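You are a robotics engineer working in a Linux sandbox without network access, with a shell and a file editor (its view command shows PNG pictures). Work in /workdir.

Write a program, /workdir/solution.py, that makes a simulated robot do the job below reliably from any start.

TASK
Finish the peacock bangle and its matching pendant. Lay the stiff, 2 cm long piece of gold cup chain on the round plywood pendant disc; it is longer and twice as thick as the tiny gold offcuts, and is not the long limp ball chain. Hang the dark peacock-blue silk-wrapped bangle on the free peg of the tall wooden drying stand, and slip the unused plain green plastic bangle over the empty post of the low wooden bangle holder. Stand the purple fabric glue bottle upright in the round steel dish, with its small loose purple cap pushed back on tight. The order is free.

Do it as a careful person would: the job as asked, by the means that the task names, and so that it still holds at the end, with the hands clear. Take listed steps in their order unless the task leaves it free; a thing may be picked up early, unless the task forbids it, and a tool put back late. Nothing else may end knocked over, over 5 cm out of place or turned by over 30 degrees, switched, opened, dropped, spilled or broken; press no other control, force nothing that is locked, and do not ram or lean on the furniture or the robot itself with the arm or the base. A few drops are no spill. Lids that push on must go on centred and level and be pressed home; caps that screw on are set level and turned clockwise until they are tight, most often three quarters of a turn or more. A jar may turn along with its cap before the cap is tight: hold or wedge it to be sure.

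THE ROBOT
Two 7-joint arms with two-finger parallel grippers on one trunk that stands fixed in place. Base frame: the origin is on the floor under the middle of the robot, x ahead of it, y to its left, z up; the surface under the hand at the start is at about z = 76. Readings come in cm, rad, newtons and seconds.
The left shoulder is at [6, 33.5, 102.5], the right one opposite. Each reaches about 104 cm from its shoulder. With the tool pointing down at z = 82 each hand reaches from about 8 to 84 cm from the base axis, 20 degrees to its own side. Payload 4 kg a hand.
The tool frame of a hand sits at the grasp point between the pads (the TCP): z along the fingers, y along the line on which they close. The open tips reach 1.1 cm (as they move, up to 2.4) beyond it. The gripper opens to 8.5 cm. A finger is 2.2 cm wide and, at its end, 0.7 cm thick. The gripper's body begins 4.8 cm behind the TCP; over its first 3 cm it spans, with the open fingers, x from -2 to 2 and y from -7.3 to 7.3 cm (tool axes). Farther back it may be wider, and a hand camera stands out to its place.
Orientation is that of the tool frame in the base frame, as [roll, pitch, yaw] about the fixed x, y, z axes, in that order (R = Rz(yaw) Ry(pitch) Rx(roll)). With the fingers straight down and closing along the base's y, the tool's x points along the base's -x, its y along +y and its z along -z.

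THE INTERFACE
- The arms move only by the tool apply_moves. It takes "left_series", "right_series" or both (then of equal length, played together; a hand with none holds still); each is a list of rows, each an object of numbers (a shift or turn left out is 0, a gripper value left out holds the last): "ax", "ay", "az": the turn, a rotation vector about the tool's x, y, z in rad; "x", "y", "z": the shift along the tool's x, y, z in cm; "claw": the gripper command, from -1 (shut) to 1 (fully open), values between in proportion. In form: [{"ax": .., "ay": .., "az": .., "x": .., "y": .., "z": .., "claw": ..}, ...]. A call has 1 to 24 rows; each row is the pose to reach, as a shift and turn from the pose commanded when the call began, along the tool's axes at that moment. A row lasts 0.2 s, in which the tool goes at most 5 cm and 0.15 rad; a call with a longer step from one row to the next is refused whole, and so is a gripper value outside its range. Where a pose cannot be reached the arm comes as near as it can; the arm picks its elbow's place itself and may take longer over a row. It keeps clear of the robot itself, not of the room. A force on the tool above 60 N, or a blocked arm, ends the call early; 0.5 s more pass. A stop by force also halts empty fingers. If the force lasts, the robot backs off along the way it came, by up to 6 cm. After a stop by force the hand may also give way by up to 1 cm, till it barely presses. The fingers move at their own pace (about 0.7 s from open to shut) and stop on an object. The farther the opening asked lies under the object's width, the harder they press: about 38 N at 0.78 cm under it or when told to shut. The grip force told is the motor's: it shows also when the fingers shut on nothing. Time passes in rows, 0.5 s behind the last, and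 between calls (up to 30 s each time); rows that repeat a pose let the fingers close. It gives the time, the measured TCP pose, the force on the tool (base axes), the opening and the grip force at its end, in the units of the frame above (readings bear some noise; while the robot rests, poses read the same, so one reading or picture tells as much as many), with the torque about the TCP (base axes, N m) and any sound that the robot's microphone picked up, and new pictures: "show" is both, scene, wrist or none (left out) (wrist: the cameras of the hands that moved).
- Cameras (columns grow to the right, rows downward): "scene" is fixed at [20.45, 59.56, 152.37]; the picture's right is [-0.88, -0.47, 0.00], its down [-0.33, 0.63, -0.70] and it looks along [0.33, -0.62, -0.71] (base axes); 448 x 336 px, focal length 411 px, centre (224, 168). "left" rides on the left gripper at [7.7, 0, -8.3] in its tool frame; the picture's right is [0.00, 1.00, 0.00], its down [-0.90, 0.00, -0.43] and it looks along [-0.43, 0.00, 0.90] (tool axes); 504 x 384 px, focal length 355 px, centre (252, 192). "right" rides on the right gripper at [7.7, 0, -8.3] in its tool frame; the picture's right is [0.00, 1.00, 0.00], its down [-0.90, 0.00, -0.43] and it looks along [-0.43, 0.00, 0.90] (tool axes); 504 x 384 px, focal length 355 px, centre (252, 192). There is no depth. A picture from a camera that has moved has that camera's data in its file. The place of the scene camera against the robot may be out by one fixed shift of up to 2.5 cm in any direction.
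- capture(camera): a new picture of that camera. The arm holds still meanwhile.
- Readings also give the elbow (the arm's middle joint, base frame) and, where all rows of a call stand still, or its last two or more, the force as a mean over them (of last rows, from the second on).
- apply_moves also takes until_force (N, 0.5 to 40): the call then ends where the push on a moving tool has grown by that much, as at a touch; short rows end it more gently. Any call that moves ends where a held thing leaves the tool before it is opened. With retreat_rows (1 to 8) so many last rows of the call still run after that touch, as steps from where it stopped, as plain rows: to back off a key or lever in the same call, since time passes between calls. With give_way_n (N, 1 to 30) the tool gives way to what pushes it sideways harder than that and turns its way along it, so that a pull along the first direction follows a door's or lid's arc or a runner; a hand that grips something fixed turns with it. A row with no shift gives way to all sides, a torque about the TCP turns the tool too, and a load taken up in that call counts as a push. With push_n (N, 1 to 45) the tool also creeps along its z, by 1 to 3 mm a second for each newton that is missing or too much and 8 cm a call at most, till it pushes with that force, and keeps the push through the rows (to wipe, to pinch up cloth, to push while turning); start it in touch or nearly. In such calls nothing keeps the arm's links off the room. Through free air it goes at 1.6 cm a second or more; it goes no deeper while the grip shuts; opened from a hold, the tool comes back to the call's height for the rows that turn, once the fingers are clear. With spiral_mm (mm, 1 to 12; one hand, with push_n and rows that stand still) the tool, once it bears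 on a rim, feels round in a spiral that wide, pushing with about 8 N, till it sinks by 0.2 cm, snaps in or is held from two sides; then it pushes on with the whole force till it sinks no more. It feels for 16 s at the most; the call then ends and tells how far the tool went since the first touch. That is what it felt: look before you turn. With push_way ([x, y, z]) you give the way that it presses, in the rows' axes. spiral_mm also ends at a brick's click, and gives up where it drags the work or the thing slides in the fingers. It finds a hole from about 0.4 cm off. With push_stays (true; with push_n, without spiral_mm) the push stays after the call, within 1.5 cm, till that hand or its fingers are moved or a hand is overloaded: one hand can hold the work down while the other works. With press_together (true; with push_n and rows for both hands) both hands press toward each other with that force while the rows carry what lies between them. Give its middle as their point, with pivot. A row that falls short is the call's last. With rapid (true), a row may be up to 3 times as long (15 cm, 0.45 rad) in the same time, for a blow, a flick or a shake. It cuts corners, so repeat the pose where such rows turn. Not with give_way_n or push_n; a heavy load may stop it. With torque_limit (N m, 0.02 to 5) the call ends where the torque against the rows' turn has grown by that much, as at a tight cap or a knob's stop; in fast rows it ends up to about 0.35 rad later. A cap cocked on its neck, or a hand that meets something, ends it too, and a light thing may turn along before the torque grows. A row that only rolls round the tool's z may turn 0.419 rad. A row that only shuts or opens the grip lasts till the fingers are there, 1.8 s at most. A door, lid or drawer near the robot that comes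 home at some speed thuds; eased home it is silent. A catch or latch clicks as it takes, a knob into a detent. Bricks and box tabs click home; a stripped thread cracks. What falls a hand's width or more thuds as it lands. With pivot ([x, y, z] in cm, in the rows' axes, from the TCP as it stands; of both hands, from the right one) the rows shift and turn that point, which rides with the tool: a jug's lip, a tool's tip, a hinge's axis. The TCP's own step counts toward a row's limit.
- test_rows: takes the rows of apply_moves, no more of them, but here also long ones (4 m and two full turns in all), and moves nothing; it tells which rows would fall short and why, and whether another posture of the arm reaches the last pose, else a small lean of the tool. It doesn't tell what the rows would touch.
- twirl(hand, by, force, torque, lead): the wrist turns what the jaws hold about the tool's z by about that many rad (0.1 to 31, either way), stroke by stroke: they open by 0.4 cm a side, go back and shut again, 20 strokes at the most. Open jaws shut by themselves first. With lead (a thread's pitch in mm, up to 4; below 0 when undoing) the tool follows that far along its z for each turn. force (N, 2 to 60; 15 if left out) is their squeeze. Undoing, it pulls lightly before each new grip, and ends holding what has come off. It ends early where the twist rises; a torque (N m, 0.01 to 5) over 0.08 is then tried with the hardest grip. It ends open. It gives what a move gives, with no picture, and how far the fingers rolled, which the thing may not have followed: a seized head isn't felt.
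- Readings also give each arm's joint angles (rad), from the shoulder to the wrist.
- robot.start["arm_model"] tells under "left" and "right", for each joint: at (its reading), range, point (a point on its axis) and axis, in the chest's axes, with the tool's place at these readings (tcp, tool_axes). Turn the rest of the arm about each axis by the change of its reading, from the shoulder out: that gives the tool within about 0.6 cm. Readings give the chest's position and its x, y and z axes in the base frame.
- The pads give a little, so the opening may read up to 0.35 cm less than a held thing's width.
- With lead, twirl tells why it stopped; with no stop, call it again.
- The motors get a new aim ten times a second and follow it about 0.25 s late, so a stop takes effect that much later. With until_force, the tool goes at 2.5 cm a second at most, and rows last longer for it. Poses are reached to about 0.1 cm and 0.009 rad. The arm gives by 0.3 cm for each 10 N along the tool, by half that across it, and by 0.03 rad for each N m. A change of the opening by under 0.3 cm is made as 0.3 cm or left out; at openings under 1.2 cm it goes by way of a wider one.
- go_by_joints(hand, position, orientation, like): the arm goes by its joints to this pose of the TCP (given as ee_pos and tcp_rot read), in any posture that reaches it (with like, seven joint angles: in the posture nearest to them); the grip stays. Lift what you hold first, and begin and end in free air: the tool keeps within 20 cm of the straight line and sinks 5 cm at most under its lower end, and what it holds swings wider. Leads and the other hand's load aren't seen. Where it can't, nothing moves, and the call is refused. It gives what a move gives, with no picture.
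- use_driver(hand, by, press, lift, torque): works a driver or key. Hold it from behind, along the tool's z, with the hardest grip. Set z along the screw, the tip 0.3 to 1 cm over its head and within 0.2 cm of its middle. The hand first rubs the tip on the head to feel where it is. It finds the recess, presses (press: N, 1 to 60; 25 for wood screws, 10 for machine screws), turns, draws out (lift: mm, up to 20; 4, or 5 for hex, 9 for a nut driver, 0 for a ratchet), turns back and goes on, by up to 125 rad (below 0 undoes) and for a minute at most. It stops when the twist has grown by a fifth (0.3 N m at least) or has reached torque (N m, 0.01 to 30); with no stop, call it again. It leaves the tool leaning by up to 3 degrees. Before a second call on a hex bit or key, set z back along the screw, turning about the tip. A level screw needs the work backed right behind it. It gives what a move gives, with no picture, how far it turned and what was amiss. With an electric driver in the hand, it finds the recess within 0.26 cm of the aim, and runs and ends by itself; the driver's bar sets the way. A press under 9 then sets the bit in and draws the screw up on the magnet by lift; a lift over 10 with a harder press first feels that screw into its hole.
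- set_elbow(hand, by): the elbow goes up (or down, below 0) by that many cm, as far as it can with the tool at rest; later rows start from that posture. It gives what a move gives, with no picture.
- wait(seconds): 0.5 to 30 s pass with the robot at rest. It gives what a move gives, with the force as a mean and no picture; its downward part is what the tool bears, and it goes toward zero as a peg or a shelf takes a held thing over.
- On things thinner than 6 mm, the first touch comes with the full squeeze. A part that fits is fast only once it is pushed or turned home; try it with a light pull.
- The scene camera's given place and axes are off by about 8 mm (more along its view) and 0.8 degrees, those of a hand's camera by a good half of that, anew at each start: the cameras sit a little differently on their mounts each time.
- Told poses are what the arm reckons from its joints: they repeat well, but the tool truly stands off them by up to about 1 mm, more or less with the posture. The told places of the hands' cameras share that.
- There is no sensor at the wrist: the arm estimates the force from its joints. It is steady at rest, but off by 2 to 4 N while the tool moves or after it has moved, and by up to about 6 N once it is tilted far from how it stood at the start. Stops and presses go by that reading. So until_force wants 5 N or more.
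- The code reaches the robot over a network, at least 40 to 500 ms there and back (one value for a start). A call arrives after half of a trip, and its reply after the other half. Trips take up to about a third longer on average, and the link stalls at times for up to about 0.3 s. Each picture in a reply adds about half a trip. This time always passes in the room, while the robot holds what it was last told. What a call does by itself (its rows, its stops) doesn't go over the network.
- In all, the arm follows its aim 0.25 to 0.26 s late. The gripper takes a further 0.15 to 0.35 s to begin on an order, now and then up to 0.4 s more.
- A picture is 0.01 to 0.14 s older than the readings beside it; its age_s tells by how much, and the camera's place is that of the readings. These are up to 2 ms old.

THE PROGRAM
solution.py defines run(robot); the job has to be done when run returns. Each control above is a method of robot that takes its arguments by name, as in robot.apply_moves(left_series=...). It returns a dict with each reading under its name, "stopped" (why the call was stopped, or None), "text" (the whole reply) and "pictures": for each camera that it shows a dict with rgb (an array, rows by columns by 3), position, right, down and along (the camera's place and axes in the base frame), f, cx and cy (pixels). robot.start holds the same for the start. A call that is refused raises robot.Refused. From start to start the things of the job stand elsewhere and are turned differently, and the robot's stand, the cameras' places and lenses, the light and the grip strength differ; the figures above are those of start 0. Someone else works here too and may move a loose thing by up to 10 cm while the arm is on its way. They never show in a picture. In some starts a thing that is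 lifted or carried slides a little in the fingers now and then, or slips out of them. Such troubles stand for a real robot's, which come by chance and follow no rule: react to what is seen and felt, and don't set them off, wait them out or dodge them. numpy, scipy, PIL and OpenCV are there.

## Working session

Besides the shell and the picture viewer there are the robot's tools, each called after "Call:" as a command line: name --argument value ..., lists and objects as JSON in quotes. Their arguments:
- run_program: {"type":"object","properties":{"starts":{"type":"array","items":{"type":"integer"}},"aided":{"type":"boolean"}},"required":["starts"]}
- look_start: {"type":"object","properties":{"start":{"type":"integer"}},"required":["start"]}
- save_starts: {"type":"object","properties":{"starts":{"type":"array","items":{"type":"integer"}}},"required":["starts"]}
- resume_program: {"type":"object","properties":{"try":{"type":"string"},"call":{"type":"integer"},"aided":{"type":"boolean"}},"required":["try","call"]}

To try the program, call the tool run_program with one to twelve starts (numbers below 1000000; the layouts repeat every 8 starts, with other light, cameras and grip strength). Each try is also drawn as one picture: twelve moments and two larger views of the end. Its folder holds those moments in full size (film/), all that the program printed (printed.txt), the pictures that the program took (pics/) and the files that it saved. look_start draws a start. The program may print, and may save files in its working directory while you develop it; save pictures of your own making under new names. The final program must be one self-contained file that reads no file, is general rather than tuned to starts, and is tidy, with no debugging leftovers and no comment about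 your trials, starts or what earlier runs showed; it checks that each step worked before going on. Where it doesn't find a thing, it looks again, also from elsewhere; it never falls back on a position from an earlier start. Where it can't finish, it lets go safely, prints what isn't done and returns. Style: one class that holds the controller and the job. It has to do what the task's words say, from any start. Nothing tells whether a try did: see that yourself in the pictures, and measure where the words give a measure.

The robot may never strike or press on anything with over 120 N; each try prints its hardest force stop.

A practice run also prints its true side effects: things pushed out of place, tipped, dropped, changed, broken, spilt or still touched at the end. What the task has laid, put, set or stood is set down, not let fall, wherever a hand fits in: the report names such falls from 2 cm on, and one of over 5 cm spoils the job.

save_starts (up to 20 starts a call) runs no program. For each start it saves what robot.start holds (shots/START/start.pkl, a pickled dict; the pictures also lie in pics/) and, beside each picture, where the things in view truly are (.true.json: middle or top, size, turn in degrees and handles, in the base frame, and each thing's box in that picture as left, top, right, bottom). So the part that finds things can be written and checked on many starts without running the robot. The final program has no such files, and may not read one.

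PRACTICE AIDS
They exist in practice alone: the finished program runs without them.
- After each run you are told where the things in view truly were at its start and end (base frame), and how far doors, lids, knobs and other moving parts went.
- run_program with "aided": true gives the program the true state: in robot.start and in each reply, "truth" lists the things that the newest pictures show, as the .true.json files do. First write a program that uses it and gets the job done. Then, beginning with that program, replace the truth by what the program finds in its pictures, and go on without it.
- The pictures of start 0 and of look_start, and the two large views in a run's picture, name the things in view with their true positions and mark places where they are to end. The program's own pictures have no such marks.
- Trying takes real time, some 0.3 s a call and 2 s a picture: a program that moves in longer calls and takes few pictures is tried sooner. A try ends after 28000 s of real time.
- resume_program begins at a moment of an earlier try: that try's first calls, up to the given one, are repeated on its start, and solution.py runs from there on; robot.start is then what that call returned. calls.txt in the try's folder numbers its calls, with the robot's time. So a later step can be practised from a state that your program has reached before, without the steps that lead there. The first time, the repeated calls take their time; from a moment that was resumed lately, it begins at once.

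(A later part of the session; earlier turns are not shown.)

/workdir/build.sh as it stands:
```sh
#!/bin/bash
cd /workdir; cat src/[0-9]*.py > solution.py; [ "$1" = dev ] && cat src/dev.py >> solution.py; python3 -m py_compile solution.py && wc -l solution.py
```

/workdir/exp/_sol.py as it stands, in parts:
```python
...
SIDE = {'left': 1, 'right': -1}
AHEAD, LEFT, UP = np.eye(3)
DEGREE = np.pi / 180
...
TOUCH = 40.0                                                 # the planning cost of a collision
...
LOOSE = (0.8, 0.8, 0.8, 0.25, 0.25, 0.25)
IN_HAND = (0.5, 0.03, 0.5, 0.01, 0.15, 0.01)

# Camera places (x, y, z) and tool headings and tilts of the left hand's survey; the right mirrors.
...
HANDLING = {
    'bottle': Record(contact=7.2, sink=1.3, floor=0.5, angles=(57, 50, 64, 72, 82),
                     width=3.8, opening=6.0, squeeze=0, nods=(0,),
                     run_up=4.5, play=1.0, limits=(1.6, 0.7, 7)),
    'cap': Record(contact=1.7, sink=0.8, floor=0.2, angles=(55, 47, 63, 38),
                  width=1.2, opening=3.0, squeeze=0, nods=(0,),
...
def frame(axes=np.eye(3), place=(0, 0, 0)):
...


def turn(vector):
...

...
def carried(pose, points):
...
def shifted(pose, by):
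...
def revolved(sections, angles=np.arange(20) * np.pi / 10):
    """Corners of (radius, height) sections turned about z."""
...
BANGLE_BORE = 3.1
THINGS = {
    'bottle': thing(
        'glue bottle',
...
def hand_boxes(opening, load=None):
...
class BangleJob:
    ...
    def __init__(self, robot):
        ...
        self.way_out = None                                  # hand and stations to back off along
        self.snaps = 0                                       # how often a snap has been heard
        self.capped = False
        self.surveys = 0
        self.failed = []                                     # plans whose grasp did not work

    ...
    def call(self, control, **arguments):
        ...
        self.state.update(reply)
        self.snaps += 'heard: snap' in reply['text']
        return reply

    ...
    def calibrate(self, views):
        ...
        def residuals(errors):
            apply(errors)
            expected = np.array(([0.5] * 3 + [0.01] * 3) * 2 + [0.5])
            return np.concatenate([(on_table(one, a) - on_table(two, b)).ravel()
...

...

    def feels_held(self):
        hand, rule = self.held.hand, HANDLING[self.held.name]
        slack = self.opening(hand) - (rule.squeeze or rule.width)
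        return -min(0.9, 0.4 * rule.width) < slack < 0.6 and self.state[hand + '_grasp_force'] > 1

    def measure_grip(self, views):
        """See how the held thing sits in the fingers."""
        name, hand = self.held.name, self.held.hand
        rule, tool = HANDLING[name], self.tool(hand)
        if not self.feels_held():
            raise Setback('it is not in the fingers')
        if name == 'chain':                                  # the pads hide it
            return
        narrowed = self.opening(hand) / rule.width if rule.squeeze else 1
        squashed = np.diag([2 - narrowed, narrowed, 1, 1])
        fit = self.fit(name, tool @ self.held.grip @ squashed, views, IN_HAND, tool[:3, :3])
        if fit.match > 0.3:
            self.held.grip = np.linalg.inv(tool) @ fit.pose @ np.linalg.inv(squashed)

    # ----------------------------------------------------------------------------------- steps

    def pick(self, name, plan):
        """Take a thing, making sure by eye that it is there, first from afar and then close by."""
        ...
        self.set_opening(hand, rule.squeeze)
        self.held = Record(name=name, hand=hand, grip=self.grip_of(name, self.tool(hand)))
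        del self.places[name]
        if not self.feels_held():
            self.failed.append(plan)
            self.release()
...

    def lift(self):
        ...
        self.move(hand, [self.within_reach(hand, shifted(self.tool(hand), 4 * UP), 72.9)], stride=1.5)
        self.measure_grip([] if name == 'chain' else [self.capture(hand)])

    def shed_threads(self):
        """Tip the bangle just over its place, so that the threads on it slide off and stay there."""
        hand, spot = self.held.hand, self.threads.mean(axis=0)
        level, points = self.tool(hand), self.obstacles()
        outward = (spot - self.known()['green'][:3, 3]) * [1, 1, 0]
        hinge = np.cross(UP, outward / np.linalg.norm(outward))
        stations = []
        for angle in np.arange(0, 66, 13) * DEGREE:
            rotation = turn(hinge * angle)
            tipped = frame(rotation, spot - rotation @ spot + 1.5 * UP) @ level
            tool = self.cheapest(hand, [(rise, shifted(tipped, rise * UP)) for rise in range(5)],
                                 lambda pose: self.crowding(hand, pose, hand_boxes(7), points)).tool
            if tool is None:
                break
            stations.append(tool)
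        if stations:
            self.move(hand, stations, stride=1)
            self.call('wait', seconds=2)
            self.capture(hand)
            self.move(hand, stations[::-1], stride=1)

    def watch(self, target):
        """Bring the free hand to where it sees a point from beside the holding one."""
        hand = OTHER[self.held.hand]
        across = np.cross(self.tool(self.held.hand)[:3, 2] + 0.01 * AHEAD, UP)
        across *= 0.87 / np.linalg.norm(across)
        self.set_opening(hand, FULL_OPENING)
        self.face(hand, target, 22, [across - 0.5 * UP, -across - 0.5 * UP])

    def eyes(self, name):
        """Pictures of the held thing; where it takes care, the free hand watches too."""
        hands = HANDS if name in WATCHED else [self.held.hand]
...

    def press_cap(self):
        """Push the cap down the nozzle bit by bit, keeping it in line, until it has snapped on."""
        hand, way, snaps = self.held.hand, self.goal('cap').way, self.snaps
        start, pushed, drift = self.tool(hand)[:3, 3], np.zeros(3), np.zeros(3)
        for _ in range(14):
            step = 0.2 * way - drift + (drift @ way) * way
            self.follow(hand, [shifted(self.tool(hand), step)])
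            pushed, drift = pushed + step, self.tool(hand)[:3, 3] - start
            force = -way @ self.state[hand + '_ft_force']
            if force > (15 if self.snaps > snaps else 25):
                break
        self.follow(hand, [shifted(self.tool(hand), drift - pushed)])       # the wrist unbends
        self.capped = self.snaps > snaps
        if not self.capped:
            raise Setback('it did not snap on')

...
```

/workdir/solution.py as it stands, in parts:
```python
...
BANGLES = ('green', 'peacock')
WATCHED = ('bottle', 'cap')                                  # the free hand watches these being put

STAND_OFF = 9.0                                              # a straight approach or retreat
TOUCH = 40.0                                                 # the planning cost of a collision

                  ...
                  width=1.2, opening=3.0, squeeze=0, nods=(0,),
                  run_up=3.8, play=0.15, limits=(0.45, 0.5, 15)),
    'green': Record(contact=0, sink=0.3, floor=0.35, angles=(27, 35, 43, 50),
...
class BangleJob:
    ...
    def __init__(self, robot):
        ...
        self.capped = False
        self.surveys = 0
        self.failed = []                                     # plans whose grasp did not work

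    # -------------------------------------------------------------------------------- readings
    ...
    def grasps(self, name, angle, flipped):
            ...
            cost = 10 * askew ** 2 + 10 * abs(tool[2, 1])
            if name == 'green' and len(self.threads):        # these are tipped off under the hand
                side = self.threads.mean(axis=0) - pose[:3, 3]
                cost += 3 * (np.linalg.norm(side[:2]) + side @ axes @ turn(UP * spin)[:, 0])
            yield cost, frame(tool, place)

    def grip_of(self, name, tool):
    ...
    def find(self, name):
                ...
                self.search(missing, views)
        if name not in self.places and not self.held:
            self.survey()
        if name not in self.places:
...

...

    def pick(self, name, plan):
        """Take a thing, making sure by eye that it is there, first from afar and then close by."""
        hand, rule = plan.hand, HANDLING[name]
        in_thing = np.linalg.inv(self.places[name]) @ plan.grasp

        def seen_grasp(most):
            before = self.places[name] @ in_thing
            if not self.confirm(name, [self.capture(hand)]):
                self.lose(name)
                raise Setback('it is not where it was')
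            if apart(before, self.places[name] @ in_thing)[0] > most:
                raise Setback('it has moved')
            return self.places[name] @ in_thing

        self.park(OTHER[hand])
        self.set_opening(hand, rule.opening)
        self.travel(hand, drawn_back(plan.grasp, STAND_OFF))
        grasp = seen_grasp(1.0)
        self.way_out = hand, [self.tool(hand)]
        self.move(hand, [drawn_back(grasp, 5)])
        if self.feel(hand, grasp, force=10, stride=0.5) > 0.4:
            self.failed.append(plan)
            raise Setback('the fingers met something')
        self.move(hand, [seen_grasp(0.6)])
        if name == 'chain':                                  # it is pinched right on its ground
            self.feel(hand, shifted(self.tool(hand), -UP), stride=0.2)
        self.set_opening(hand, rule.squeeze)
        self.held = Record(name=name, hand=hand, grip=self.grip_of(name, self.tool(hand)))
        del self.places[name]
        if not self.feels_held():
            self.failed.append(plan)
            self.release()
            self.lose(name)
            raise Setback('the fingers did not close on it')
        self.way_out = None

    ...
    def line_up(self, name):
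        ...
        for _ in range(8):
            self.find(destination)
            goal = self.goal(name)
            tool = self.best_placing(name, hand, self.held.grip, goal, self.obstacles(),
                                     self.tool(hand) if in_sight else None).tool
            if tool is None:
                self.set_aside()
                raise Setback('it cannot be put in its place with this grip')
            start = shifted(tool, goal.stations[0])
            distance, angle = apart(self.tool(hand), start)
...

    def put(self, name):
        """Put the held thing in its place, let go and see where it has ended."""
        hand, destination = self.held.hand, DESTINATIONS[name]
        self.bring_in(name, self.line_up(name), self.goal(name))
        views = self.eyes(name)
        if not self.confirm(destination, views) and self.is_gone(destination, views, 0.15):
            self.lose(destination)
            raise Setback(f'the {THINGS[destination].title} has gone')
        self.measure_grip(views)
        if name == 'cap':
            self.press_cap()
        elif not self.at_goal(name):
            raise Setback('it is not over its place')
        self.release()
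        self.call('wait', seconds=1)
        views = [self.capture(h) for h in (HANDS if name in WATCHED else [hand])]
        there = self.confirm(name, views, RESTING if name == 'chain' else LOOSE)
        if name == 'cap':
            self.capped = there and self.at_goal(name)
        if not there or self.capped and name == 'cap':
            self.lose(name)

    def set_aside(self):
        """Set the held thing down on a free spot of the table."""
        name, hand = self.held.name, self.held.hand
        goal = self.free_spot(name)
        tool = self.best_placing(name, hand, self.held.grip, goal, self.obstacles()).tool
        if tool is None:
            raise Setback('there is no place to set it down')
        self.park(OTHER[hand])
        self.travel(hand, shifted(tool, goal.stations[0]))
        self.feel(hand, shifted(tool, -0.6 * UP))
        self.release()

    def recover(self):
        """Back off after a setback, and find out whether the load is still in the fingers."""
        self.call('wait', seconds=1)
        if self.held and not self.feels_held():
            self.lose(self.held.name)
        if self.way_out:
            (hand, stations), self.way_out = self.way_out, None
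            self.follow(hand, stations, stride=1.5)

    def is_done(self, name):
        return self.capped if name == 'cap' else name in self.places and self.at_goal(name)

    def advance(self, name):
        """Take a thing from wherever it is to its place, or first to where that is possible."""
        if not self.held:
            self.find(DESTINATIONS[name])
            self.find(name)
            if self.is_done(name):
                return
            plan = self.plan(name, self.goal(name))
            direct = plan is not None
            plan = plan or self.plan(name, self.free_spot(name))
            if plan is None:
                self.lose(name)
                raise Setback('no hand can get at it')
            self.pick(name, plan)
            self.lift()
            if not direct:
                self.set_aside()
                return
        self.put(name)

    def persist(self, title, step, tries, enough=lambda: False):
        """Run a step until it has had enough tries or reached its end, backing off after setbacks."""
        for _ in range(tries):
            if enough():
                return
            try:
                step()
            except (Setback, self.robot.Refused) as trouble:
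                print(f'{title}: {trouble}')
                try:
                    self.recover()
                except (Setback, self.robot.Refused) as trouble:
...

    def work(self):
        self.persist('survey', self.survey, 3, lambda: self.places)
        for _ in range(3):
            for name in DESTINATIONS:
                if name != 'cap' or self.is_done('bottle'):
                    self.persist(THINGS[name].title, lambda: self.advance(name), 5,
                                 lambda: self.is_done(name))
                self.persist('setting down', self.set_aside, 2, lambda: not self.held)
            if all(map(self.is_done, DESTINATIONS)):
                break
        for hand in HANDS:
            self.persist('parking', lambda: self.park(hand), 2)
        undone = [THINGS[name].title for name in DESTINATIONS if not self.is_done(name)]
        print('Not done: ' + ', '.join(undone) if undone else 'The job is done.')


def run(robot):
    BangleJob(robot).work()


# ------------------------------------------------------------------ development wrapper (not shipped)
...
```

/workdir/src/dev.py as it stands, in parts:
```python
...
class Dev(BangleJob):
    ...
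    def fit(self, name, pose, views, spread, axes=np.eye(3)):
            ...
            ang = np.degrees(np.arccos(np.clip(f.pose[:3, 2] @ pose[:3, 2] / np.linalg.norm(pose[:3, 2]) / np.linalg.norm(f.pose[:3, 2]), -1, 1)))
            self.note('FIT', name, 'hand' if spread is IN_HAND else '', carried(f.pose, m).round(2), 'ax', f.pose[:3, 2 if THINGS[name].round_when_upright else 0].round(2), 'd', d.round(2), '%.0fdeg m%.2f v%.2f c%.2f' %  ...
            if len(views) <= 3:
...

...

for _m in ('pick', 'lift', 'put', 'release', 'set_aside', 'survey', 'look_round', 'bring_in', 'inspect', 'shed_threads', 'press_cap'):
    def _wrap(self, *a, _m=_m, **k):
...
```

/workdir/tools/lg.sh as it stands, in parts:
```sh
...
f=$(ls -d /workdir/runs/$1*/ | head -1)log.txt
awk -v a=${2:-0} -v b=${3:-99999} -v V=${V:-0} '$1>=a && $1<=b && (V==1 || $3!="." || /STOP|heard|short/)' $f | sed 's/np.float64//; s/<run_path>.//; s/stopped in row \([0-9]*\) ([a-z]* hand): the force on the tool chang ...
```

```bash
cd /workdir; cat > /tmp/e.py <<'E'
import sys; sys.path.insert(0,'tools')
from ed import *
rep("IN_HAND = (0.5, 0.03, 0.5, 0.01, 0.15, 0.01)\n","SLID = (0.4, 0.03, 0.4, 0, 0, 0)\nSLID_AND_TURNED = (0.4, 0.03, 0.4, 0, 0.15, 0)\n")
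rep("* 2 + [0.5])","* 2 + [0.04])")
rep("""        self.snaps = 0                                       # how often a snap has been heard
        self.capped = False
""","""        self.capped = False                                  # the cap has been heard to snap on
""")
rep("""        self.snaps += 'heard: snap' in reply['text']
""","""        if self.held and self.held.name == 'cap' and 'snap' in reply['text']:
            self.capped = True
""")
method('feels_held','''
    def feels_held(self):
        hand = self.held.hand
        return self.opening(hand) > 0.2 and self.state[hand + '_grasp_force'] > 1
''')
method('measure_grip','''
    def measure_grip(self, views):
        """See how the held thing sits in the fingers; a turn in them takes clear evidence."""
        name, hand = self.held.name, self.held.hand
        rule, tool = HANDLING[name], self.tool(hand)
        if not self.feels_held():
            raise Setback('it is not in the fingers')
        if name == 'chain':                                  # the pads hide it
            return
        narrowed = self.opening(hand) / rule.width if rule.squeeze else 1
        squashed = np.diag([2 - narrowed, narrowed, 1, 1])
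        slid, turned = (self.fit(name, tool @ self.held.grip @ squashed, views, spread, tool[:3, :3])
                        for spread in (SLID, SLID_AND_TURNED))
        fit = turned if turned.match > slid.match + 0.08 else slid
        if fit.match > 0.3:
            self.held.grip = np.linalg.inv(tool) @ fit.pose @ np.linalg.inv(squashed)
''')
rep("""        self.held = Record(name=name, hand=hand, grip=self.grip_of(name, self.tool(hand)))
        del self.places[name]
        if not self.feels_held():
""","""        self.held = Record(name=name, hand=hand, grip=self.grip_of(name, self.tool(hand)), tries=0)
        del self.places[name]
        slack = self.opening(hand) - (rule.squeeze or rule.width)
        if not (self.feels_held() and -min(0.9, 0.4 * rule.width) < slack < 0.6):
""")
rep("""        self.measure_grip([] if name == 'chain' else [self.capture(hand)])
""","""        if not self.feels_held():
            raise Setback('it did not come along')
""")
method('shed_threads','''
    def shed_threads(self):
        """Turn the bangle over above its place, so that the threads on it stay behind."""
        hand, spot = self.held.hand, self.threads.mean(axis=0)
        level, points = self.tool(hand), self.obstacles()
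        in_tool = carried(np.linalg.inv(level), spot)
        boxes = hand_boxes(self.opening(hand), carried(self.held.grip, THINGS['green'].corners))

        def turn_by(vector):
            stations = []
            for share in np.linspace(0, 1, 7):
                axes = self.tool(hand)[:3, :3] @ turn(share * vector)
                poses = [frame(axes, spot + rise * UP - axes @ in_tool)
                         for rise in np.arange(1.5, 20)]
                costs = [0.3 * i + self.crowding(hand, pose, boxes, points)
                         for i, pose in enumerate(poses)]
                if min(costs) >= TOUCH:
                    break
                stations.append(poses[np.argmin(costs)])
            self.follow(hand, stations, stride=1.5)
            return stations

        tilt = np.arccos(-level[2, 2])
        stations = turn_by(LEFT * np.sign(level[2, 0]) * (82 * DEGREE - tilt))
        self.capture(hand)
        last_joint = SIDE[hand] * self.state[hand + '_joint angles'][6]
        stations += turn_by(-UP * np.copysign(165 * DEGREE, last_joint))
        self.call('wait', seconds=1)
        self.capture(hand)
        self.move(hand, stations[::-1], stride=1.5)
''')
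method('press_cap','''
    def press_cap(self):
        """Push the cap down the nozzle bit by bit, keeping it in line, until it has snapped on."""
        hand, way = self.held.hand, self.goal('cap').way
        start, pushed, drift = self.tool(hand)[:3, 3], np.zeros(3), np.zeros(3)
        for _ in range(14):
            step = 0.2 * way - drift + (drift @ way) * way
            self.follow(hand, [shifted(self.tool(hand), step)])
            pushed, drift = pushed + step, self.tool(hand)[:3, 3] - start
            if -way @ self.state[hand + '_ft_force'] > (15 if self.capped else 25):
                break
        self.follow(hand, [shifted(self.tool(hand), drift - pushed)])       # the wrist unbends
        if not self.capped:
            raise Setback('it did not snap on')
''')
E
python3 /tmp/e.py; sed -i "s/'hand' if spread is IN_HAND else ''/'slid' if spread is SLID else 'turned' if spread is SLID_AND_TURNED else ''/" src/dev.py; cat src/resume.py; cat exp/x1.py; grep -n "^17[0-9]" runs/013_start10/calls.txt | cut -c1-100
```

```text
def revive(robot, run, n):
    """A Dev job with the knowledge that a logged try had at (or just before) its call n."""
    np.set_printoptions(precision=2, suppress=True, linewidth=200)
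    import glob
    d = pickle.load(open(glob.glob('/workdir/runs/%s*/dev.pkl' % run)[0], 'rb'))
    now = dict(robot.start)

    class R:
        start = d['start']
        def __getattr__(s, k): return getattr(robot, k)
    j = Dev(R()); j.clutter, j.table, j.mounts, j.gains = d['world']
    p = [p for p in d['pics'] if p['n'] <= n][-1]
    j.state.update(p['state']); j.state.update(now); j.places = dict(p['places']); j.held = p['held']; j.surveys = 1; j.n = n
    return j


def finish(j):
    pickle.dump(dict(pics=j.pics, start=j.robot.start, world=(j.clutter, j.table, j.mounts, j.gains)), open('dev.pkl', 'wb'))


def run(robot):
    j = revive(robot, '011', 120)
    try:
        h = 'right'
        way = j.goal('cap').way
        j.follow(h, [shifted(j.tool(h), -0.2 * way)])
        r = j.call('apply_moves', right_series=j.rows(h, between(j.tool(h), shifted(j.tool(h), 1.4 * way), 0.06)), until_force=17)
        print(r['text'][:900])
        j.call('wait', seconds=1); print(j.tool(h)[:3, 3], j.state['right_ft_force'])
        j.capped = True
        j.release(); j.places.pop('cap'); j.park('left')
        ring = j.places['green']; c = ring[:3, 3]
        w = np.array([np.cos(157 * DEGREE), np.sin(157 * DEGREE), 0])
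        g = min((t for _, t in j.grasps('green', 27, False)), key=lambda t: t[:3, 2] @ w)
        j.pick('green', Record(hand=h, grasp=g))
        T = j.tool(h); spot = c + 3.2 * w
        j.move(h, [shifted(T, 1.5 * UP)], stride=1); j.capture(h)
        for phi in (15, 30, 40, 50, 58):
            R = turn(np.cross(UP, w) * phi * DEGREE)
            P = frame(R, spot - R @ spot) @ T
            P = shifted(P, 1.5 * UP)
            while j.crowding(h, P, hand_boxes(6.8), j.obstacles()) > 3: P = shifted(P, 0.3 * UP)
            j.move(h, [P], stride=1); j.call('wait', seconds=0.5); j.capture(h); j.note('phi', phi, carried(j.known()['green'] @ np.linalg.inv(ring), spot))
        j.move(h, [shifted(T, 4 * UP)]); j.capture(h)
        j.move(h, [shifted(T, 4 * UP - 5 * w * 0 + 6 * w + 3 * LEFT)]); j.capture(h)
    finally:
        finish(j)
170:170 277.3 s apply_moves
171:171 277.4 s capture
172:172 278.8 s apply_moves
173:173 280.5 s apply_moves
174:174 283.7 s apply_moves
175:175 286.3 s wait
176:176 286.5 s capture
177:177 289.4 s apply_moves
178:178 291.1 s apply_moves
179:179 291.2 s capture
```

```bash
cd /workdir; cat > /tmp/e.py <<'E'
import sys; sys.path.insert(0,'tools')
from ed import *
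rep("limits=(0.45, 0.5, 15)","limits=(0.5, 0.9, 15)")
method('put','''
    def put(self, name):
        """Put the held thing in its place, let go and see where it has ended."""
        hand, destination = self.held.hand, DESTINATIONS[name]
        self.bring_in(name, self.line_up(name), self.goal(name))
        views = self.eyes(name)
        if not self.confirm(destination, views) and self.is_gone(destination, views, 0.15):
            self.lose(destination)
            raise Setback(f'the {THINGS[destination].title} has gone')
        if name != 'cap':                                    # too little of the cap shows now
            self.measure_grip(views)
        if not self.at_goal(name):
            raise Setback('it is not over its place')
        if name == 'cap':
            self.press_cap()
        self.release()
        self.call('wait', seconds=1)
        views = [self.capture(h) for h in (HANDS if name in WATCHED else [hand])]
        if name == 'cap':
            self.capped = not self.is_gone(name, views, 0.3)
        if name == 'cap' or not self.confirm(name, views, RESTING if name == 'chain' else LOOSE):
            self.lose(name)
''')
rep("""            self.find(destination)
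            goal = self.goal(name)
            tool = self.best_placing(name, hand, self.held.grip, goal, self.obstacles(),
                                     self.tool(hand) if in_sight else None).tool
            if tool is None:
                self.set_aside()
                raise Setback('it cannot be put in its place with this grip')
""","""            self.find(destination)
            goal = self.goal(name)
            tool = self.best_placing(name, hand, self.held.grip, goal, self.obstacles(),
                                     self.tool(hand) if in_sight else None).tool
            if tool is None or not self.is_due(name):
                self.set_aside()
                raise Setback('it cannot be put in its place like this')
""")
method('set_aside','''
    def set_aside(self):
        """Set the held thing down on a free spot of the table."""
        name, hand = self.held.name, self.held.hand
        goal = self.free_spot(name)
        tool = self.best_placing(name, hand, self.held.grip, goal, self.obstacles()).tool
        if tool is None:
            raise Setback('there is no place to set it down')
        self.park(OTHER[hand])
        self.travel(hand, shifted(tool, goal.stations[0]))
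        self.set_down()

    def set_down(self):
        """Lower the held thing until it rests, and let go."""
        name, hand = self.held.name, self.held.hand
        underside = carried(self.known()[name], THINGS[name].corners)[:, 2].min()
        self.feel(hand, shifted(self.tool(hand), (self.table - underside - 0.6) * UP))
        self.release()
        self.lose(name)
''')
method('recover','''
    def recover(self):
        """Back off after a setback, and find out whether the load is still in the fingers."""
        self.call('wait', seconds=1)
        if self.held and self.held.name == 'cap' and self.capped:
            self.release()
            self.lose('cap')
        if self.held and not self.feels_held():
            self.lose(self.held.name)
        if self.way_out:
            (hand, stations), self.way_out = self.way_out, None
            self.follow(hand, stations, stride=1.5)
''')
method('is_done','''
    def is_done(self, name):
        return self.capped if name == 'cap' else name in self.places and self.at_goal(name)

    def is_due(self, name):
        return not self.is_done(name) and (name != 'cap' or self.is_done('bottle'))
''')
method('advance','''
    def advance(self, name):
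        """Take a thing from wherever it is to its place, or first to where that is possible."""
        if not self.held:
            self.find(DESTINATIONS[name])
            self.find(name)
            if not self.is_due(name):
                return
            plan = self.plan(name, self.goal(name))
            direct = plan is not None
            plan = plan or self.plan(name, self.free_spot(name))
            if plan is None:
                self.lose(name)
                raise Setback('no hand can get at it')
            self.pick(name, plan)
            self.lift()
            if not direct:
                self.set_aside()
                return
        self.held.tries += 1
        if self.held.tries > 3:                              # it is taken with a fresh grip
            self.set_aside()
        else:
            self.put(name)

    def inspect(self, name):
        """Look again at a thing that was put earlier."""
        views = self.look_round(carried(self.places[name], THINGS[name].middle), 30, 1)
        if self.is_gone(name, views):
            self.lose(name)
''')
method('persist','''
    def attempt(self, title, step, *arguments):
        """Run a step, and back off if it meets with a setback. Returns whether it went through."""
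        try:
            step(*arguments)
            return True
        except (Setback, self.robot.Refused) as trouble:
            print(f'{title}: {trouble}')
        if step != self.recover:
            self.attempt('backing off', self.recover)
        return False
''')
method('work','''
    def work(self):
        any(self.attempt('survey', self.survey) for _ in range(3))
        for _ in range(3):
            for name in DESTINATIONS:
                for _ in range(7):
                    if self.is_due(name):
                        self.attempt(THINGS[name].title, self.advance, name)
                for step in (self.set_aside, self.set_aside, self.set_down):
                    if self.held:
                        self.attempt('letting go', step)
            for name in filter(self.is_done, EXPOSED):
                self.attempt('inspection', self.inspect, name)
            if all(map(self.is_done, DESTINATIONS)):
                break
        for hand in HANDS:
            any(self.attempt('parking', self.park, hand) for _ in range(2))
        undone = [THINGS[name].title for name in DESTINATIONS if not self.is_done(name)]
        print('Not done: ' + ', '.join(undone) if undone else 'The job is done.')
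''')
rep("""WATCHED = ('bottle', 'cap')                                  # the free hand watches these being put
""","""WATCHED = ('bottle', 'cap')                                  # the free hand watches these being put
EXPOSED = ('peacock', 'bottle')                              # later steps could knock these down
""")
rep("if name not in self.places and not self.held:\n            self.survey()","if name not in self.places and not self.held and self.surveys < 5:\n            self.survey()")
E
python3 /tmp/e.py
cat > exp/x1.py <<'E'


def run(robot):
    run_, n = open('/workdir/exp/x1.txt').read().split(); n = int(n)
    j = revive(robot, run_, n)
    try:
        h = 'right'
        ring = j.places['green']
        j.threads = np.array([ring[:3, 3] + 3.2 * np.array([np.cos(157 * DEGREE), np.sin(157 * DEGREE), 0]) + 0.55 * UP])
        j.held = Record(name='green', hand=h, grip=j.grip_of('green', j.tool(h)), tries=0); del j.places['green']
        j.lift(); j.capture(h)
        j.move(h, [shifted(j.tool(h), 4 * UP - 3 * AHEAD + 6 * LEFT)]); j.capture(h)
    finally:
        finish(j)
E
echo "013_start10 173" > exp/x1.txt; ./build.sh dev; cat src/resume.py exp/x1.py >> solution.py; python3 -c "import solution"
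```

```text
1517 solution.py
```

Call:
resume_program --try "013_start10" --call 173

```text
start 10: the program ran to its end; ended at 307 s after 12 calls; force stops 0; side effects: thread wisp was pushed out of place; bangle green is still touched; picture: runs/014_start10/film.png
truly, at the start (base frame, cm): gold cup chain middle [47.8, -2.8, 76.2], turned 99.0 degrees; plywood pendant disc middle [45.4, 12.5, 76.1], turned -112.0 degrees; peacock silk bangle middle [80.1, 14.2, 76.6], turned -90.0 degrees; drying peg top [55.0, -30.5, 92.7], turned -90.0 degrees; plastic bangle middle [78.5, -5.4, 76.6], turned -90.0 degrees; front bangle post top [52.4, 31.0, 77.4], turned -90.0 degrees; fabric glue bottle middle [73.2, 0.3, 77.9], turned 94.0 degrees; steel dish middle [96.0, -11.2, 77.6], turned 163.0 degrees; beaded silk bangle middle [53.2, -19.5, 89.7], turned -90.0 degrees; beaded silk bangle middle [55.6, -19.5, 89.7], turned -90.0 degrees; beaded silk bangle middle [58.0, -19.5, 89.7], turned -90.0 degrees; drying stand middle [56.0, -25.0, 84.7], turned -90.0 degrees; plastic bangle middle [61.5, 31.1, 82.9], turned -18.0 degrees; plastic bangle middle [61.7, 30.8, 81.7], turned -36.0 degrees; plastic bangle middle [61.6, 31.0, 80.5], turned -54.0 degrees; glue cap middle [57.0, 1.0, 77.5], turned -90.0 degrees
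truly, at the end (base frame, cm): gold cup chain middle [47.8, -2.8, 76.2], turned 99.0 degrees; plywood pendant disc middle [45.4, 12.5, 76.1], turned -112.0 degrees; peacock silk bangle middle [80.1, 14.2, 76.6], turned -90.0 degrees; drying peg top [55.0, -30.5, 92.7], turned -90.0 degrees; plastic bangle middle [75.5, 0.7, 86.1], turned -90.0 degrees; front bangle post top [52.4, 31.0, 77.4], turned -90.0 degrees; fabric glue bottle middle [95.9, -10.9, 84.0], turned -90.0 degrees; steel dish middle [96.0, -11.2, 77.6], turned 163.0 degrees; thread wisp middle [72.5, -0.1, 85.3]; silk thread spool middle [85.3, -2.0, 77.4], turned 166.0 degrees; gold ball chain middle [77.3, 10.1, 76.1]; silver thread end middle [84.2, 5.3, 76.0]; green stone strip middle [83.1, 9.3, 76.1], turned -164.0 degrees; pearl bead chain middle [72.9, 12.4, 76.1]; silk thread spool middle [89.0, 0.1, 77.4], turned 165.0 degrees; teal thread end middle [88.7, -3.7, 76.1]
truly, parts that move: tweezer leg turns from 0 (shut) to 5 (open) degrees: -0 at the start, -0 to -0 on the way, -0 at the end
```

```bash
cd /workdir; V=1 tools/lg.sh 014_start10 | cut -c1-150; cat > exp/w3.py <<'E'
from ld import *
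import sys
j=load(sys.argv[1]); ims=[]
for p in j.pics:
    v=at(j,p['n'],p['hand']); im=np.clip((v.rgb[...,::-1]/255.)**0.75*280,0,255).astype(np.uint8)
    ims.append(cv2.resize(im[170:,110:400],None,fx=1.7,fy=1.7,interpolation=cv2.INTER_CUBIC))
sheet(ims,4)
E
cd exp; python3 w3.py 014_start10
```

```text
173 280 == lift 
173 280 == shed_threads 
174 285 . r 16 [76.77 -4.89 81.49] hd-15 t82 w6.83 g31.5 F [2 -1 -1] q [1.3 1.7 1.3 1.4 -2.3 -0.2 0.6] e96 
176 290 . r 21 [75.52 -5.98 84.86] hd-15 t82f w6.83 g31.6 F [2 0 -2] q [1.4 1.7 1.4 1.5 -2.7 -0.1 -1.4] e96 
177 292 . r 7 [75.85 -4.6 86.21] hd-15 t82f w6.83 g31.5 F [2 -2 -2] q [1.4 1.7 1.4 1.5 -2.6 -0.1 -1.9] e98 
180 299 . r 21 [76.41 -6.11 82.07] hd-15 t82 w6.83 g31.5 F [2 -1 1] q [1.3 1.6 1.1 1.5 -1.7 -0.3 -0.3] e101 
181 304 . r 20 [78.51 -5.32 79.72] hd-16 t36 w6.83 g31.6 F [2 2 -2] q [0.5 1.1 -0.1 1. -2.3 -0.7 1.8] e122 
182 305 . r 5 [78.51 -5.31 83.8] hd-15 t35 w6.83 g31.9 F [2 -1 -3] q [0.5 1. -0.1 1. -2.4 -0.8 1.9] e124 
184 307 . r 5 [75.44 0.67 87.71] hd-16 t35 w6.83 g31.5 F [1 0 0] q [0.6 1. -0.1 0.9 -2.4 -0.9 1.9] e125 
```

View /workdir/view/a.png

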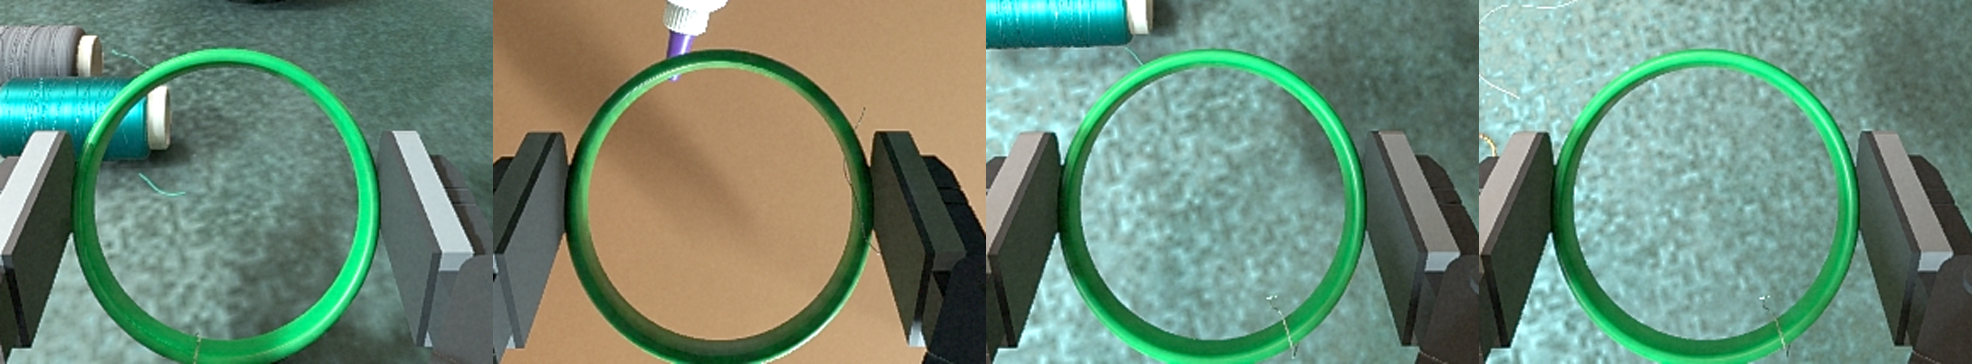

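```bash
cd /workdir; cat > exp/w4.py <<'E'
from ld import *
def spikes(j,bangle,view,r=0.1,z=0.55):
    angles = np.arange(240) * np.pi / 120
    top = bangle[:3,3]+revolved([(BANGLE_BORE + r, z)], angles)
    seen = carried(j.projector(view), top)
    pixels = (seen[:, 1::-1] / seen[:, 2:]).T
    image = cv2.GaussianBlur(view.rgb, (0, 0), 0.6) + 10.0
    pale = map_coordinates(np.log(image[..., 0] / image[..., 1]), pixels, order=1)
    hidden = map_coordinates(j.hidden(view), pixels, order=0, cval=1)
    return np.where(hidden,0,pale - median_filter(pale, 21, mode='wrap'))
for run in ('013_start9','013_start10','013_start12','011_start8','010_start8','012_start8'):
    j=load(run)
    ns=[p['n'] for p in j.pics if (p['held'] and p['held'].name=='green')]
    if ns: prev=[p['n'] for p in j.pics if p['n']<ns[0]][-2:-1]
    else: prev=[j.pics[0]['n']]
    for n in prev:
        v=at(j,n); P=j.fit('green',j.places['green'],[v],RESTING).pose
        s=spikes(j,P,v); a=np.arange(240)*1.5
        w=(a>125)&(a<190)
        print(run,n,'peaks',[(int(a[i]),round(s[i],2)) for i in range(240) if s[i]>0.08 and s[i]>=s[i-1] and s[i]>=s[(i+1)%240]],'else %.2f'%s[~w].max())
E
cd exp; python3 w4.py 2>&1 | sed 's/np.float64//g'
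```

```text
013_start9 237 peaks [(141, (0.68)), (175, (0.49)), (297, (0.08))] else 0.08
013_start10 168 peaks [(141, (0.6)), (175, (0.47)), (211, (0.11)), (286, (0.11)), (291, (0.14))] else 0.14
013_start12 294 peaks [(106, (0.12)), (141, (0.54)), (175, (0.71)), (238, (0.12))] else 0.12
011_start8 132 peaks [(22, (0.09)), (115, (0.15)), (141, (0.13)), (175, (0.49))] else 0.15
010_start8 112 peaks [(57, (0.11)), (124, (0.1)), (141, (0.22)), (175, (0.46)), (333, (0.11))] else 0.11
012_start8 132 peaks [(94, (0.12)), (99, (0.14)), (141, (0.73)), (175, (0.58)), (193, (0.09))] else 0.14
```

```bash
cd /workdir; cat > /tmp/e.py <<'E'
import sys; sys.path.insert(0,'tools')
from ed import *
rep("""        name, hand = self.held.name, self.held.hand
        if name == 'green' and len(self.threads):
            self.shed_threads()
""","""        hand = self.held.hand
""")
method('shed_threads','''
    def draw_off_threads(self):
        """Pinch the threads that lie across the green bangle beside its wall, and draw them off."""
        outward = self.threads[:, :2].mean(axis=0) - self.places['green'][:2, 3]
        self.threads = self.threads[:0]
        self.pinches += 1
        points, boxes = self.obstacles(but='green'), hand_boxes(PINCH_OPENING)
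        pinches = {hand: self.cheapest(
            hand, [(tilt / 5, self.thread_pinch(outward, tilt)) for tilt in range(0, 31, 5)],
            lambda tool: (self.crowding(hand, tool, boxes, points)
                          + self.posture(hand, drawn_back(tool, STAND_OFF)).strain / 2))
            for hand in HANDS}
        hand = min(HANDS, key=lambda h: pinches[h].cost)
        pinch, before = pinches[hand].tool, self.places['green'][:3, 3]
        if pinch is None:
            raise Setback('no hand can get at the threads on it')
        self.park(OTHER[hand])
        self.set_opening(hand, PINCH_OPENING)
        self.travel(hand, drawn_back(pinch, STAND_OFF))
        self.look_at('green', hand, 1.0)
        pinch = shifted(pinch, self.places['green'][:3, 3] - before)
        self.way_out = hand, [self.tool(hand)]
        self.feel(hand, pinch, force=8, stride=0.5)
        self.capture(hand)
        self.set_opening(hand, 0)
        self.capture(hand)
        away = np.append(2.8 * outward / np.linalg.norm(outward), 0.3)
        self.move(hand, [shifted(self.tool(hand), away)], stride=0.5)
        self.capture(hand)
        self.set_opening(hand, PINCH_OPENING / 2)
        self.move(*self.way_out, stride=1.5)
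        self.way_out = None
        self.look_at('green', hand, np.inf)

    def thread_pinch(self, outward, tilt):
        """The tool pose that shuts the pads just over the table and just outside the bangle."""
        axes = leaning(np.arctan2(-outward[1], -outward[0]), tilt * DEGREE)
        corner = self.places['green'][:2, 3] + 3.5 * outward / np.linalg.norm(outward)
        corner = np.append(corner, self.table + 0.15 + 2 * PAD_HALF_WIDTH * axes[2, 0])
        return frame(axes, corner - axes @ [PAD_HALF_WIDTH, 0, tip_reach(0)])

    def look_at(self, name, hand, most):
        """Make sure with a hand's camera that a thing is where it was, to within some distance."""
        before, view = self.places[name], self.capture(hand)
        if not self.confirm(name, [view]):
            self.lose(name)
            raise Setback('it is not where it was')
        if name == 'green':
            self.threads = self.threads_on(self.places[name], [view], 0.25)
        middles = [carried(pose, THINGS[name].middle) for pose in (before, self.places[name])]
        if np.linalg.norm(middles[1] - middles[0]) > most:
            raise Setback('it has moved')
''')
method('pick','''
    def pick(self, name, plan):
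        """Take a thing, making sure by eye that it is there, first from afar and then close by."""
        hand, rule = plan.hand, HANDLING[name]
        in_thing = np.linalg.inv(self.places[name]) @ plan.grasp
        self.park(OTHER[hand])
        self.set_opening(hand, rule.opening)
        self.travel(hand, drawn_back(plan.grasp, STAND_OFF))
        self.look_at(name, hand, 1.0)
        if self.is_snagged(name):
            raise Setback('threads lie across it')
        grasp = self.places[name] @ in_thing
        self.way_out = hand, [self.tool(hand)]
        self.move(hand, [drawn_back(grasp, 5)])
        if self.feel(hand, grasp, force=10, stride=0.5) > 0.4:
            self.failed.append(plan)
            raise Setback('the fingers met something')
        self.look_at(name, hand, 0.6)
        self.move(hand, [self.places[name] @ in_thing])
        if name == 'chain':                                  # it is pinched right on its ground
            self.feel(hand, shifted(self.tool(hand), -UP), stride=0.2)
        self.set_opening(hand, rule.squeeze)
        self.held = Record(name=name, hand=hand, grip=self.grip_of(name, self.tool(hand)), tries=0)
        del self.places[name]
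        slack = self.opening(hand) - (rule.squeeze or rule.width)
        if not (self.feels_held() and -min(0.9, 0.4 * rule.width) < slack < 0.6):
            self.failed.append(plan)
            self.release()
            self.lose(name)
            raise Setback('the fingers did not close on it')
        self.way_out = None

    def is_snagged(self, name):
        return name == 'green' and len(self.threads) > 0 and self.pinches < 4
''')
rep("""            plan = self.plan(name, self.goal(name))
            direct""","""            if self.is_snagged(name):
                self.draw_off_threads()
                return
            plan = self.plan(name, self.goal(name))
            direct""")
rep("""            if name == 'green' and len(self.threads):        # these are tipped off under the hand
                side = self.threads.mean(axis=0) - pose[:3, 3]
                cost += 3 * (np.linalg.norm(side[:2]) + side @ axes @ turn(UP * spin)[:, 0])
            yield cost, frame(tool, place)
""","""            yield cost, frame(tool, place)
""")
rep("""        self.surveys = 0
""","""        self.surveys = 0
        self.pinches = 0                                     # how often threads were drawn off
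""")
rep("""TOUCH = 40.0 ""","""PINCH_OPENING = 5.5                                          # round the ends of a thread
TOUCH = 40.0 """)
E
python3 /tmp/e.py; sed -i "s/'shed_threads'/'draw_off_threads'/" src/dev.py
cat > exp/x1.py <<'E'


def run(robot):
    run_, n = open('/workdir/exp/x1.txt').read().split(); n = int(n)
    j = revive(robot, run_, n)
    try:
        ring = j.places['green']; j.capped = True; j.held = None; j.places.pop('cap', None)
        j.threads = np.array([ring[:3, 3] + 3.2 * np.array([np.cos(157 * DEGREE), np.sin(157 * DEGREE), 0]) + 0.55 * UP])
        j.draw_off_threads(); print(len(j.threads))
    finally:
        finish(j)
E
echo "013_start10 160" > exp/x1.txt; ./build.sh dev; cat src/resume.py exp/x1.py >> solution.py; python3 -c "import solution"
```

```text
1536 solution.py
```

Call:
resume_program --try "013_start10" --call 160

```text
start 10: the program ran to its end; ended at 286 s after 19 calls; force stops 0; side effects: none; picture: runs/015_start10/film.png
truly, at the start (base frame, cm): gold cup chain middle [47.8, -2.8, 76.2], turned 99.0 degrees; plywood pendant disc middle [45.4, 12.5, 76.1], turned -112.0 degrees; peacock silk bangle middle [80.1, 14.2, 76.6], turned -90.0 degrees; drying peg top [55.0, -30.5, 92.7], turned -90.0 degrees; plastic bangle middle [78.5, -5.4, 76.6], turned -90.0 degrees; front bangle post top [52.4, 31.0, 77.4], turned -90.0 degrees; fabric glue bottle middle [73.2, 0.3, 77.9], turned 94.0 degrees; steel dish middle [96.0, -11.2, 77.6], turned 163.0 degrees; beaded silk bangle middle [53.2, -19.5, 89.7], turned -90.0 degrees; beaded silk bangle middle [55.6, -19.5, 89.7], turned -90.0 degrees; beaded silk bangle middle [58.0, -19.5, 89.7], turned -90.0 degrees; drying stand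 middle [56.0, -25.0, 84.7], turned -90.0 degrees; plastic bangle middle [61.5, 31.1, 82.9], turned -18.0 degrees; plastic bangle middle [61.7, 30.8, 81.7], turned -36.0 degrees; plastic bangle middle [61.6, 31.0, 80.5], turned -54.0 degrees; glue cap middle [57.0, 1.0, 77.5], turned -90.0 degrees
truly, at the end (base frame, cm): plywood pendant disc middle [45.4, 12.5, 76.1], turned -112.0 degrees; peacock silk bangle middle [80.1, 14.2, 76.6], turned -90.0 degrees; drying peg top [55.0, -30.5, 92.7], turned -90.0 degrees; plastic bangle middle [78.5, -5.4, 76.6], turned -90.0 degrees; front bangle post top [52.4, 31.0, 77.4], turned -90.0 degrees; fabric glue bottle middle [95.9, -10.9, 84.0], turned -90.0 degrees; steel dish middle [96.0, -11.2, 77.6], turned 163.0 degrees; thread wisp middle [75.6, -4.3, 76.7]; thread scrap middle [82.8, -4.2, 76.0]; silk thread spool middle [85.3, -2.0, 77.4], turned 166.0 degrees; gold ball chain middle [77.3, 10.1, 76.1]; silver thread end middle [84.2, 5.3, 76.0]; pearl bead chain middle [72.9, 12.4, 76.1]; tweezers middle [73.5, -19.4, 76.4], turned -2.0 degrees; silk thread spool middle [89.0, 0.1, 77.4], turned 165.0 degrees; beaded silk bangle middle [58.0, -19.5, 89.7], turned -90.0 degrees
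truly, parts that move: tweezer leg turns from 0 (shut) to 5 (open) degrees: -0 at the start, -0 to -0 on the way, -0 at the end
4
```

```bash
cd /workdir; V=1 tools/lg.sh 015_start10 | cut -c1-150; cd exp; sed -i 's/im\[170:,110:400\],None,fx=1.7,fy=1.7/im[100:,130:380],None,fx=1.6,fy=1.6/; s/sheet(ims,4)/sheet(ims,5)/' w3.py; python3 w3.py 015_start10
```

```text
160 252 == draw_off_threads 
162 258 . r 21 [53.1 -45.92 111.96] hd-10 t26 w3.05 g0.0 F [0 0 0] q [-1.3 0.4 -1.5 1.6 -2.6 -1.1 2.6] e141 
163 260 . r 7 [41.96 -55.96 111.82] hd-30 t20 w3.05 g0.0 F [1 0 -1] q [-1.8 0.4 -1.7 1.6 -2.5 -1.3 2.6] e141 
164 262 set_elbow r 0 [41.98 -55.95 111.85] hd-31 t20 w3.05 g0.0 F [0 -1 0] q [-1.8 0.1 -1.3 1.6 -3. -1.1 3.] e144 
165 264 . l 1 [89.67 -0.33 92.82] hd-60 t90 w5.51 g0.0 F [-2 0 0] q [0.2 1.4 0.3 0.7 -2.2 1.2 2.1] e109 
167 269 . l 21 [71.72 -2.46 92.8] hd-22 t15 w5.51 g0.1 F [0 1 1] q [0.8 1.1 1. 0.7 -0.9 1.4 0.2] e121 
168 271 set_elbow l 0 [71.82 -2.45 92.82] hd-22 t15 w5.51 g0.2 F [0 -1 1] q [0.6 1. 0.5 0.7 -0.4 1.3 0.1] e124 
169 272 . l 4 [71.72 -2.57 87.28] hd-22 t15 w5.51 g0.1 F [-1 -1 2] q [0.7 1. 0.5 0.8 -0.4 1.1 0.1] e123 
170 272 FIT green [78.51 -5.35 76.45] ax [0. 0. 1.] d [-0.18 0.07 0.] 0deg m0.91 v1.00 c0.00
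171 277 . l 20 {'until_force': 8} [73.67 -3.28 78.65] hd-22 t15 w5.51 g0.1 F [-2 -1 3] q [0.6 1.2 0.4 0.7 -0.5 1. 0.1] e117 
173 279 . l 1 [73.67 -3.29 78.59] hd-23 t15 w0.00 g26.1 F [-2 -2 3] q [0.6 1.2 0.4 0.7 -0.5 1. 0.1] e117 
175 282 . l 8 [71.16 -2.21 78.97] hd-23 t15 w0.00 g25.0 F [0 -1 1] q [0.7 1.1 0.4 0.9 -0.5 0.9 0.1] e121 
177 283 . l 1 [71.16 -2.2 78.96] hd-23 t15 w2.81 g0.1 F [0 -1 1] q [0.7 1.1 0.4 0.9 -0.5 0.9 0.1] e121 
178 286 . l 8 [71.72 -2.56 87.29] hd-23 t15 w2.81 g0.1 F [-1 0 -1] q [0.6 1. 0.4 0.8 -0.4 1.1 0.1] e123 
179 286 FIT green [78.5 -5.33 76.45] ax [0. 0. 1.] d [-0.01 0.02 0.] 0deg m0.90 v1.00 c0.00
```

View /workdir/view/a.png

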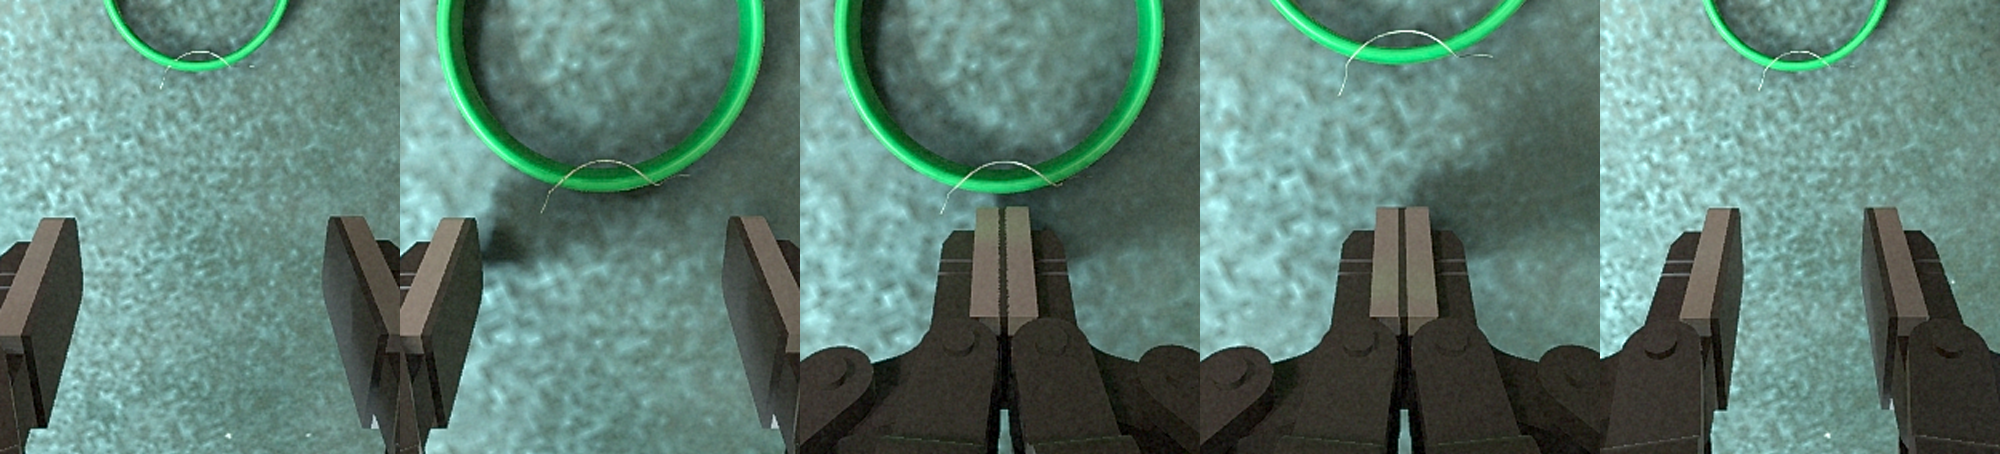

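```bash
cd /workdir; cat > exp/x1.py <<'E'


def run(robot):
    run_, n, tip, drag = open('/workdir/exp/x1.txt').read().split(); n = int(n); tip = float(tip); drag = float(drag)
    j = revive(robot, run_, n)
    try:
        h = 'right'
        ring = j.places['green']; w = np.array([np.cos(158 * DEGREE), np.sin(158 * DEGREE), 0])
        j.held = Record(name='green', hand=h, grip=j.grip_of('green', j.tool(h)), tries=0); del j.places['green']
        T = j.tool(h); j.capture(h)
        foot = ring[:3, 3] + 3.3 * w - 0.6 * UP
        def P(a, d):
            R = turn(np.cross(UP, w) * a * DEGREE)
            top = foot + 1.2 * UP
            pose = frame(R, foot - R @ foot)
            back = (carried(pose, top) - top) @ w
            return shifted(pose @ T, -(d + back) * w + 0.05 * UP)
        if tip: j.move(h, [P(a, 0) for a in np.linspace(0, tip, 4)[1:]], stride=0.5); j.capture(h)
        for d in (drag / 3, drag * 2 / 3, drag):
            j.move(h, [P(tip, d)], stride=0.3); j.capture(h)
        j.move(h, [shifted(T, 5 * UP)]); j.capture(h)
        j.move(h, [shifted(j.tool(h), 4 * UP - 3 * AHEAD + 6 * LEFT)])
    finally:
        finish(j)
E
echo "013_start10 173 0 2.4" > exp/x1.txt; ./build.sh dev; cat src/resume.py exp/x1.py >> solution.py; python3 -c "import solution"
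```

```text
1536 solution.py
```

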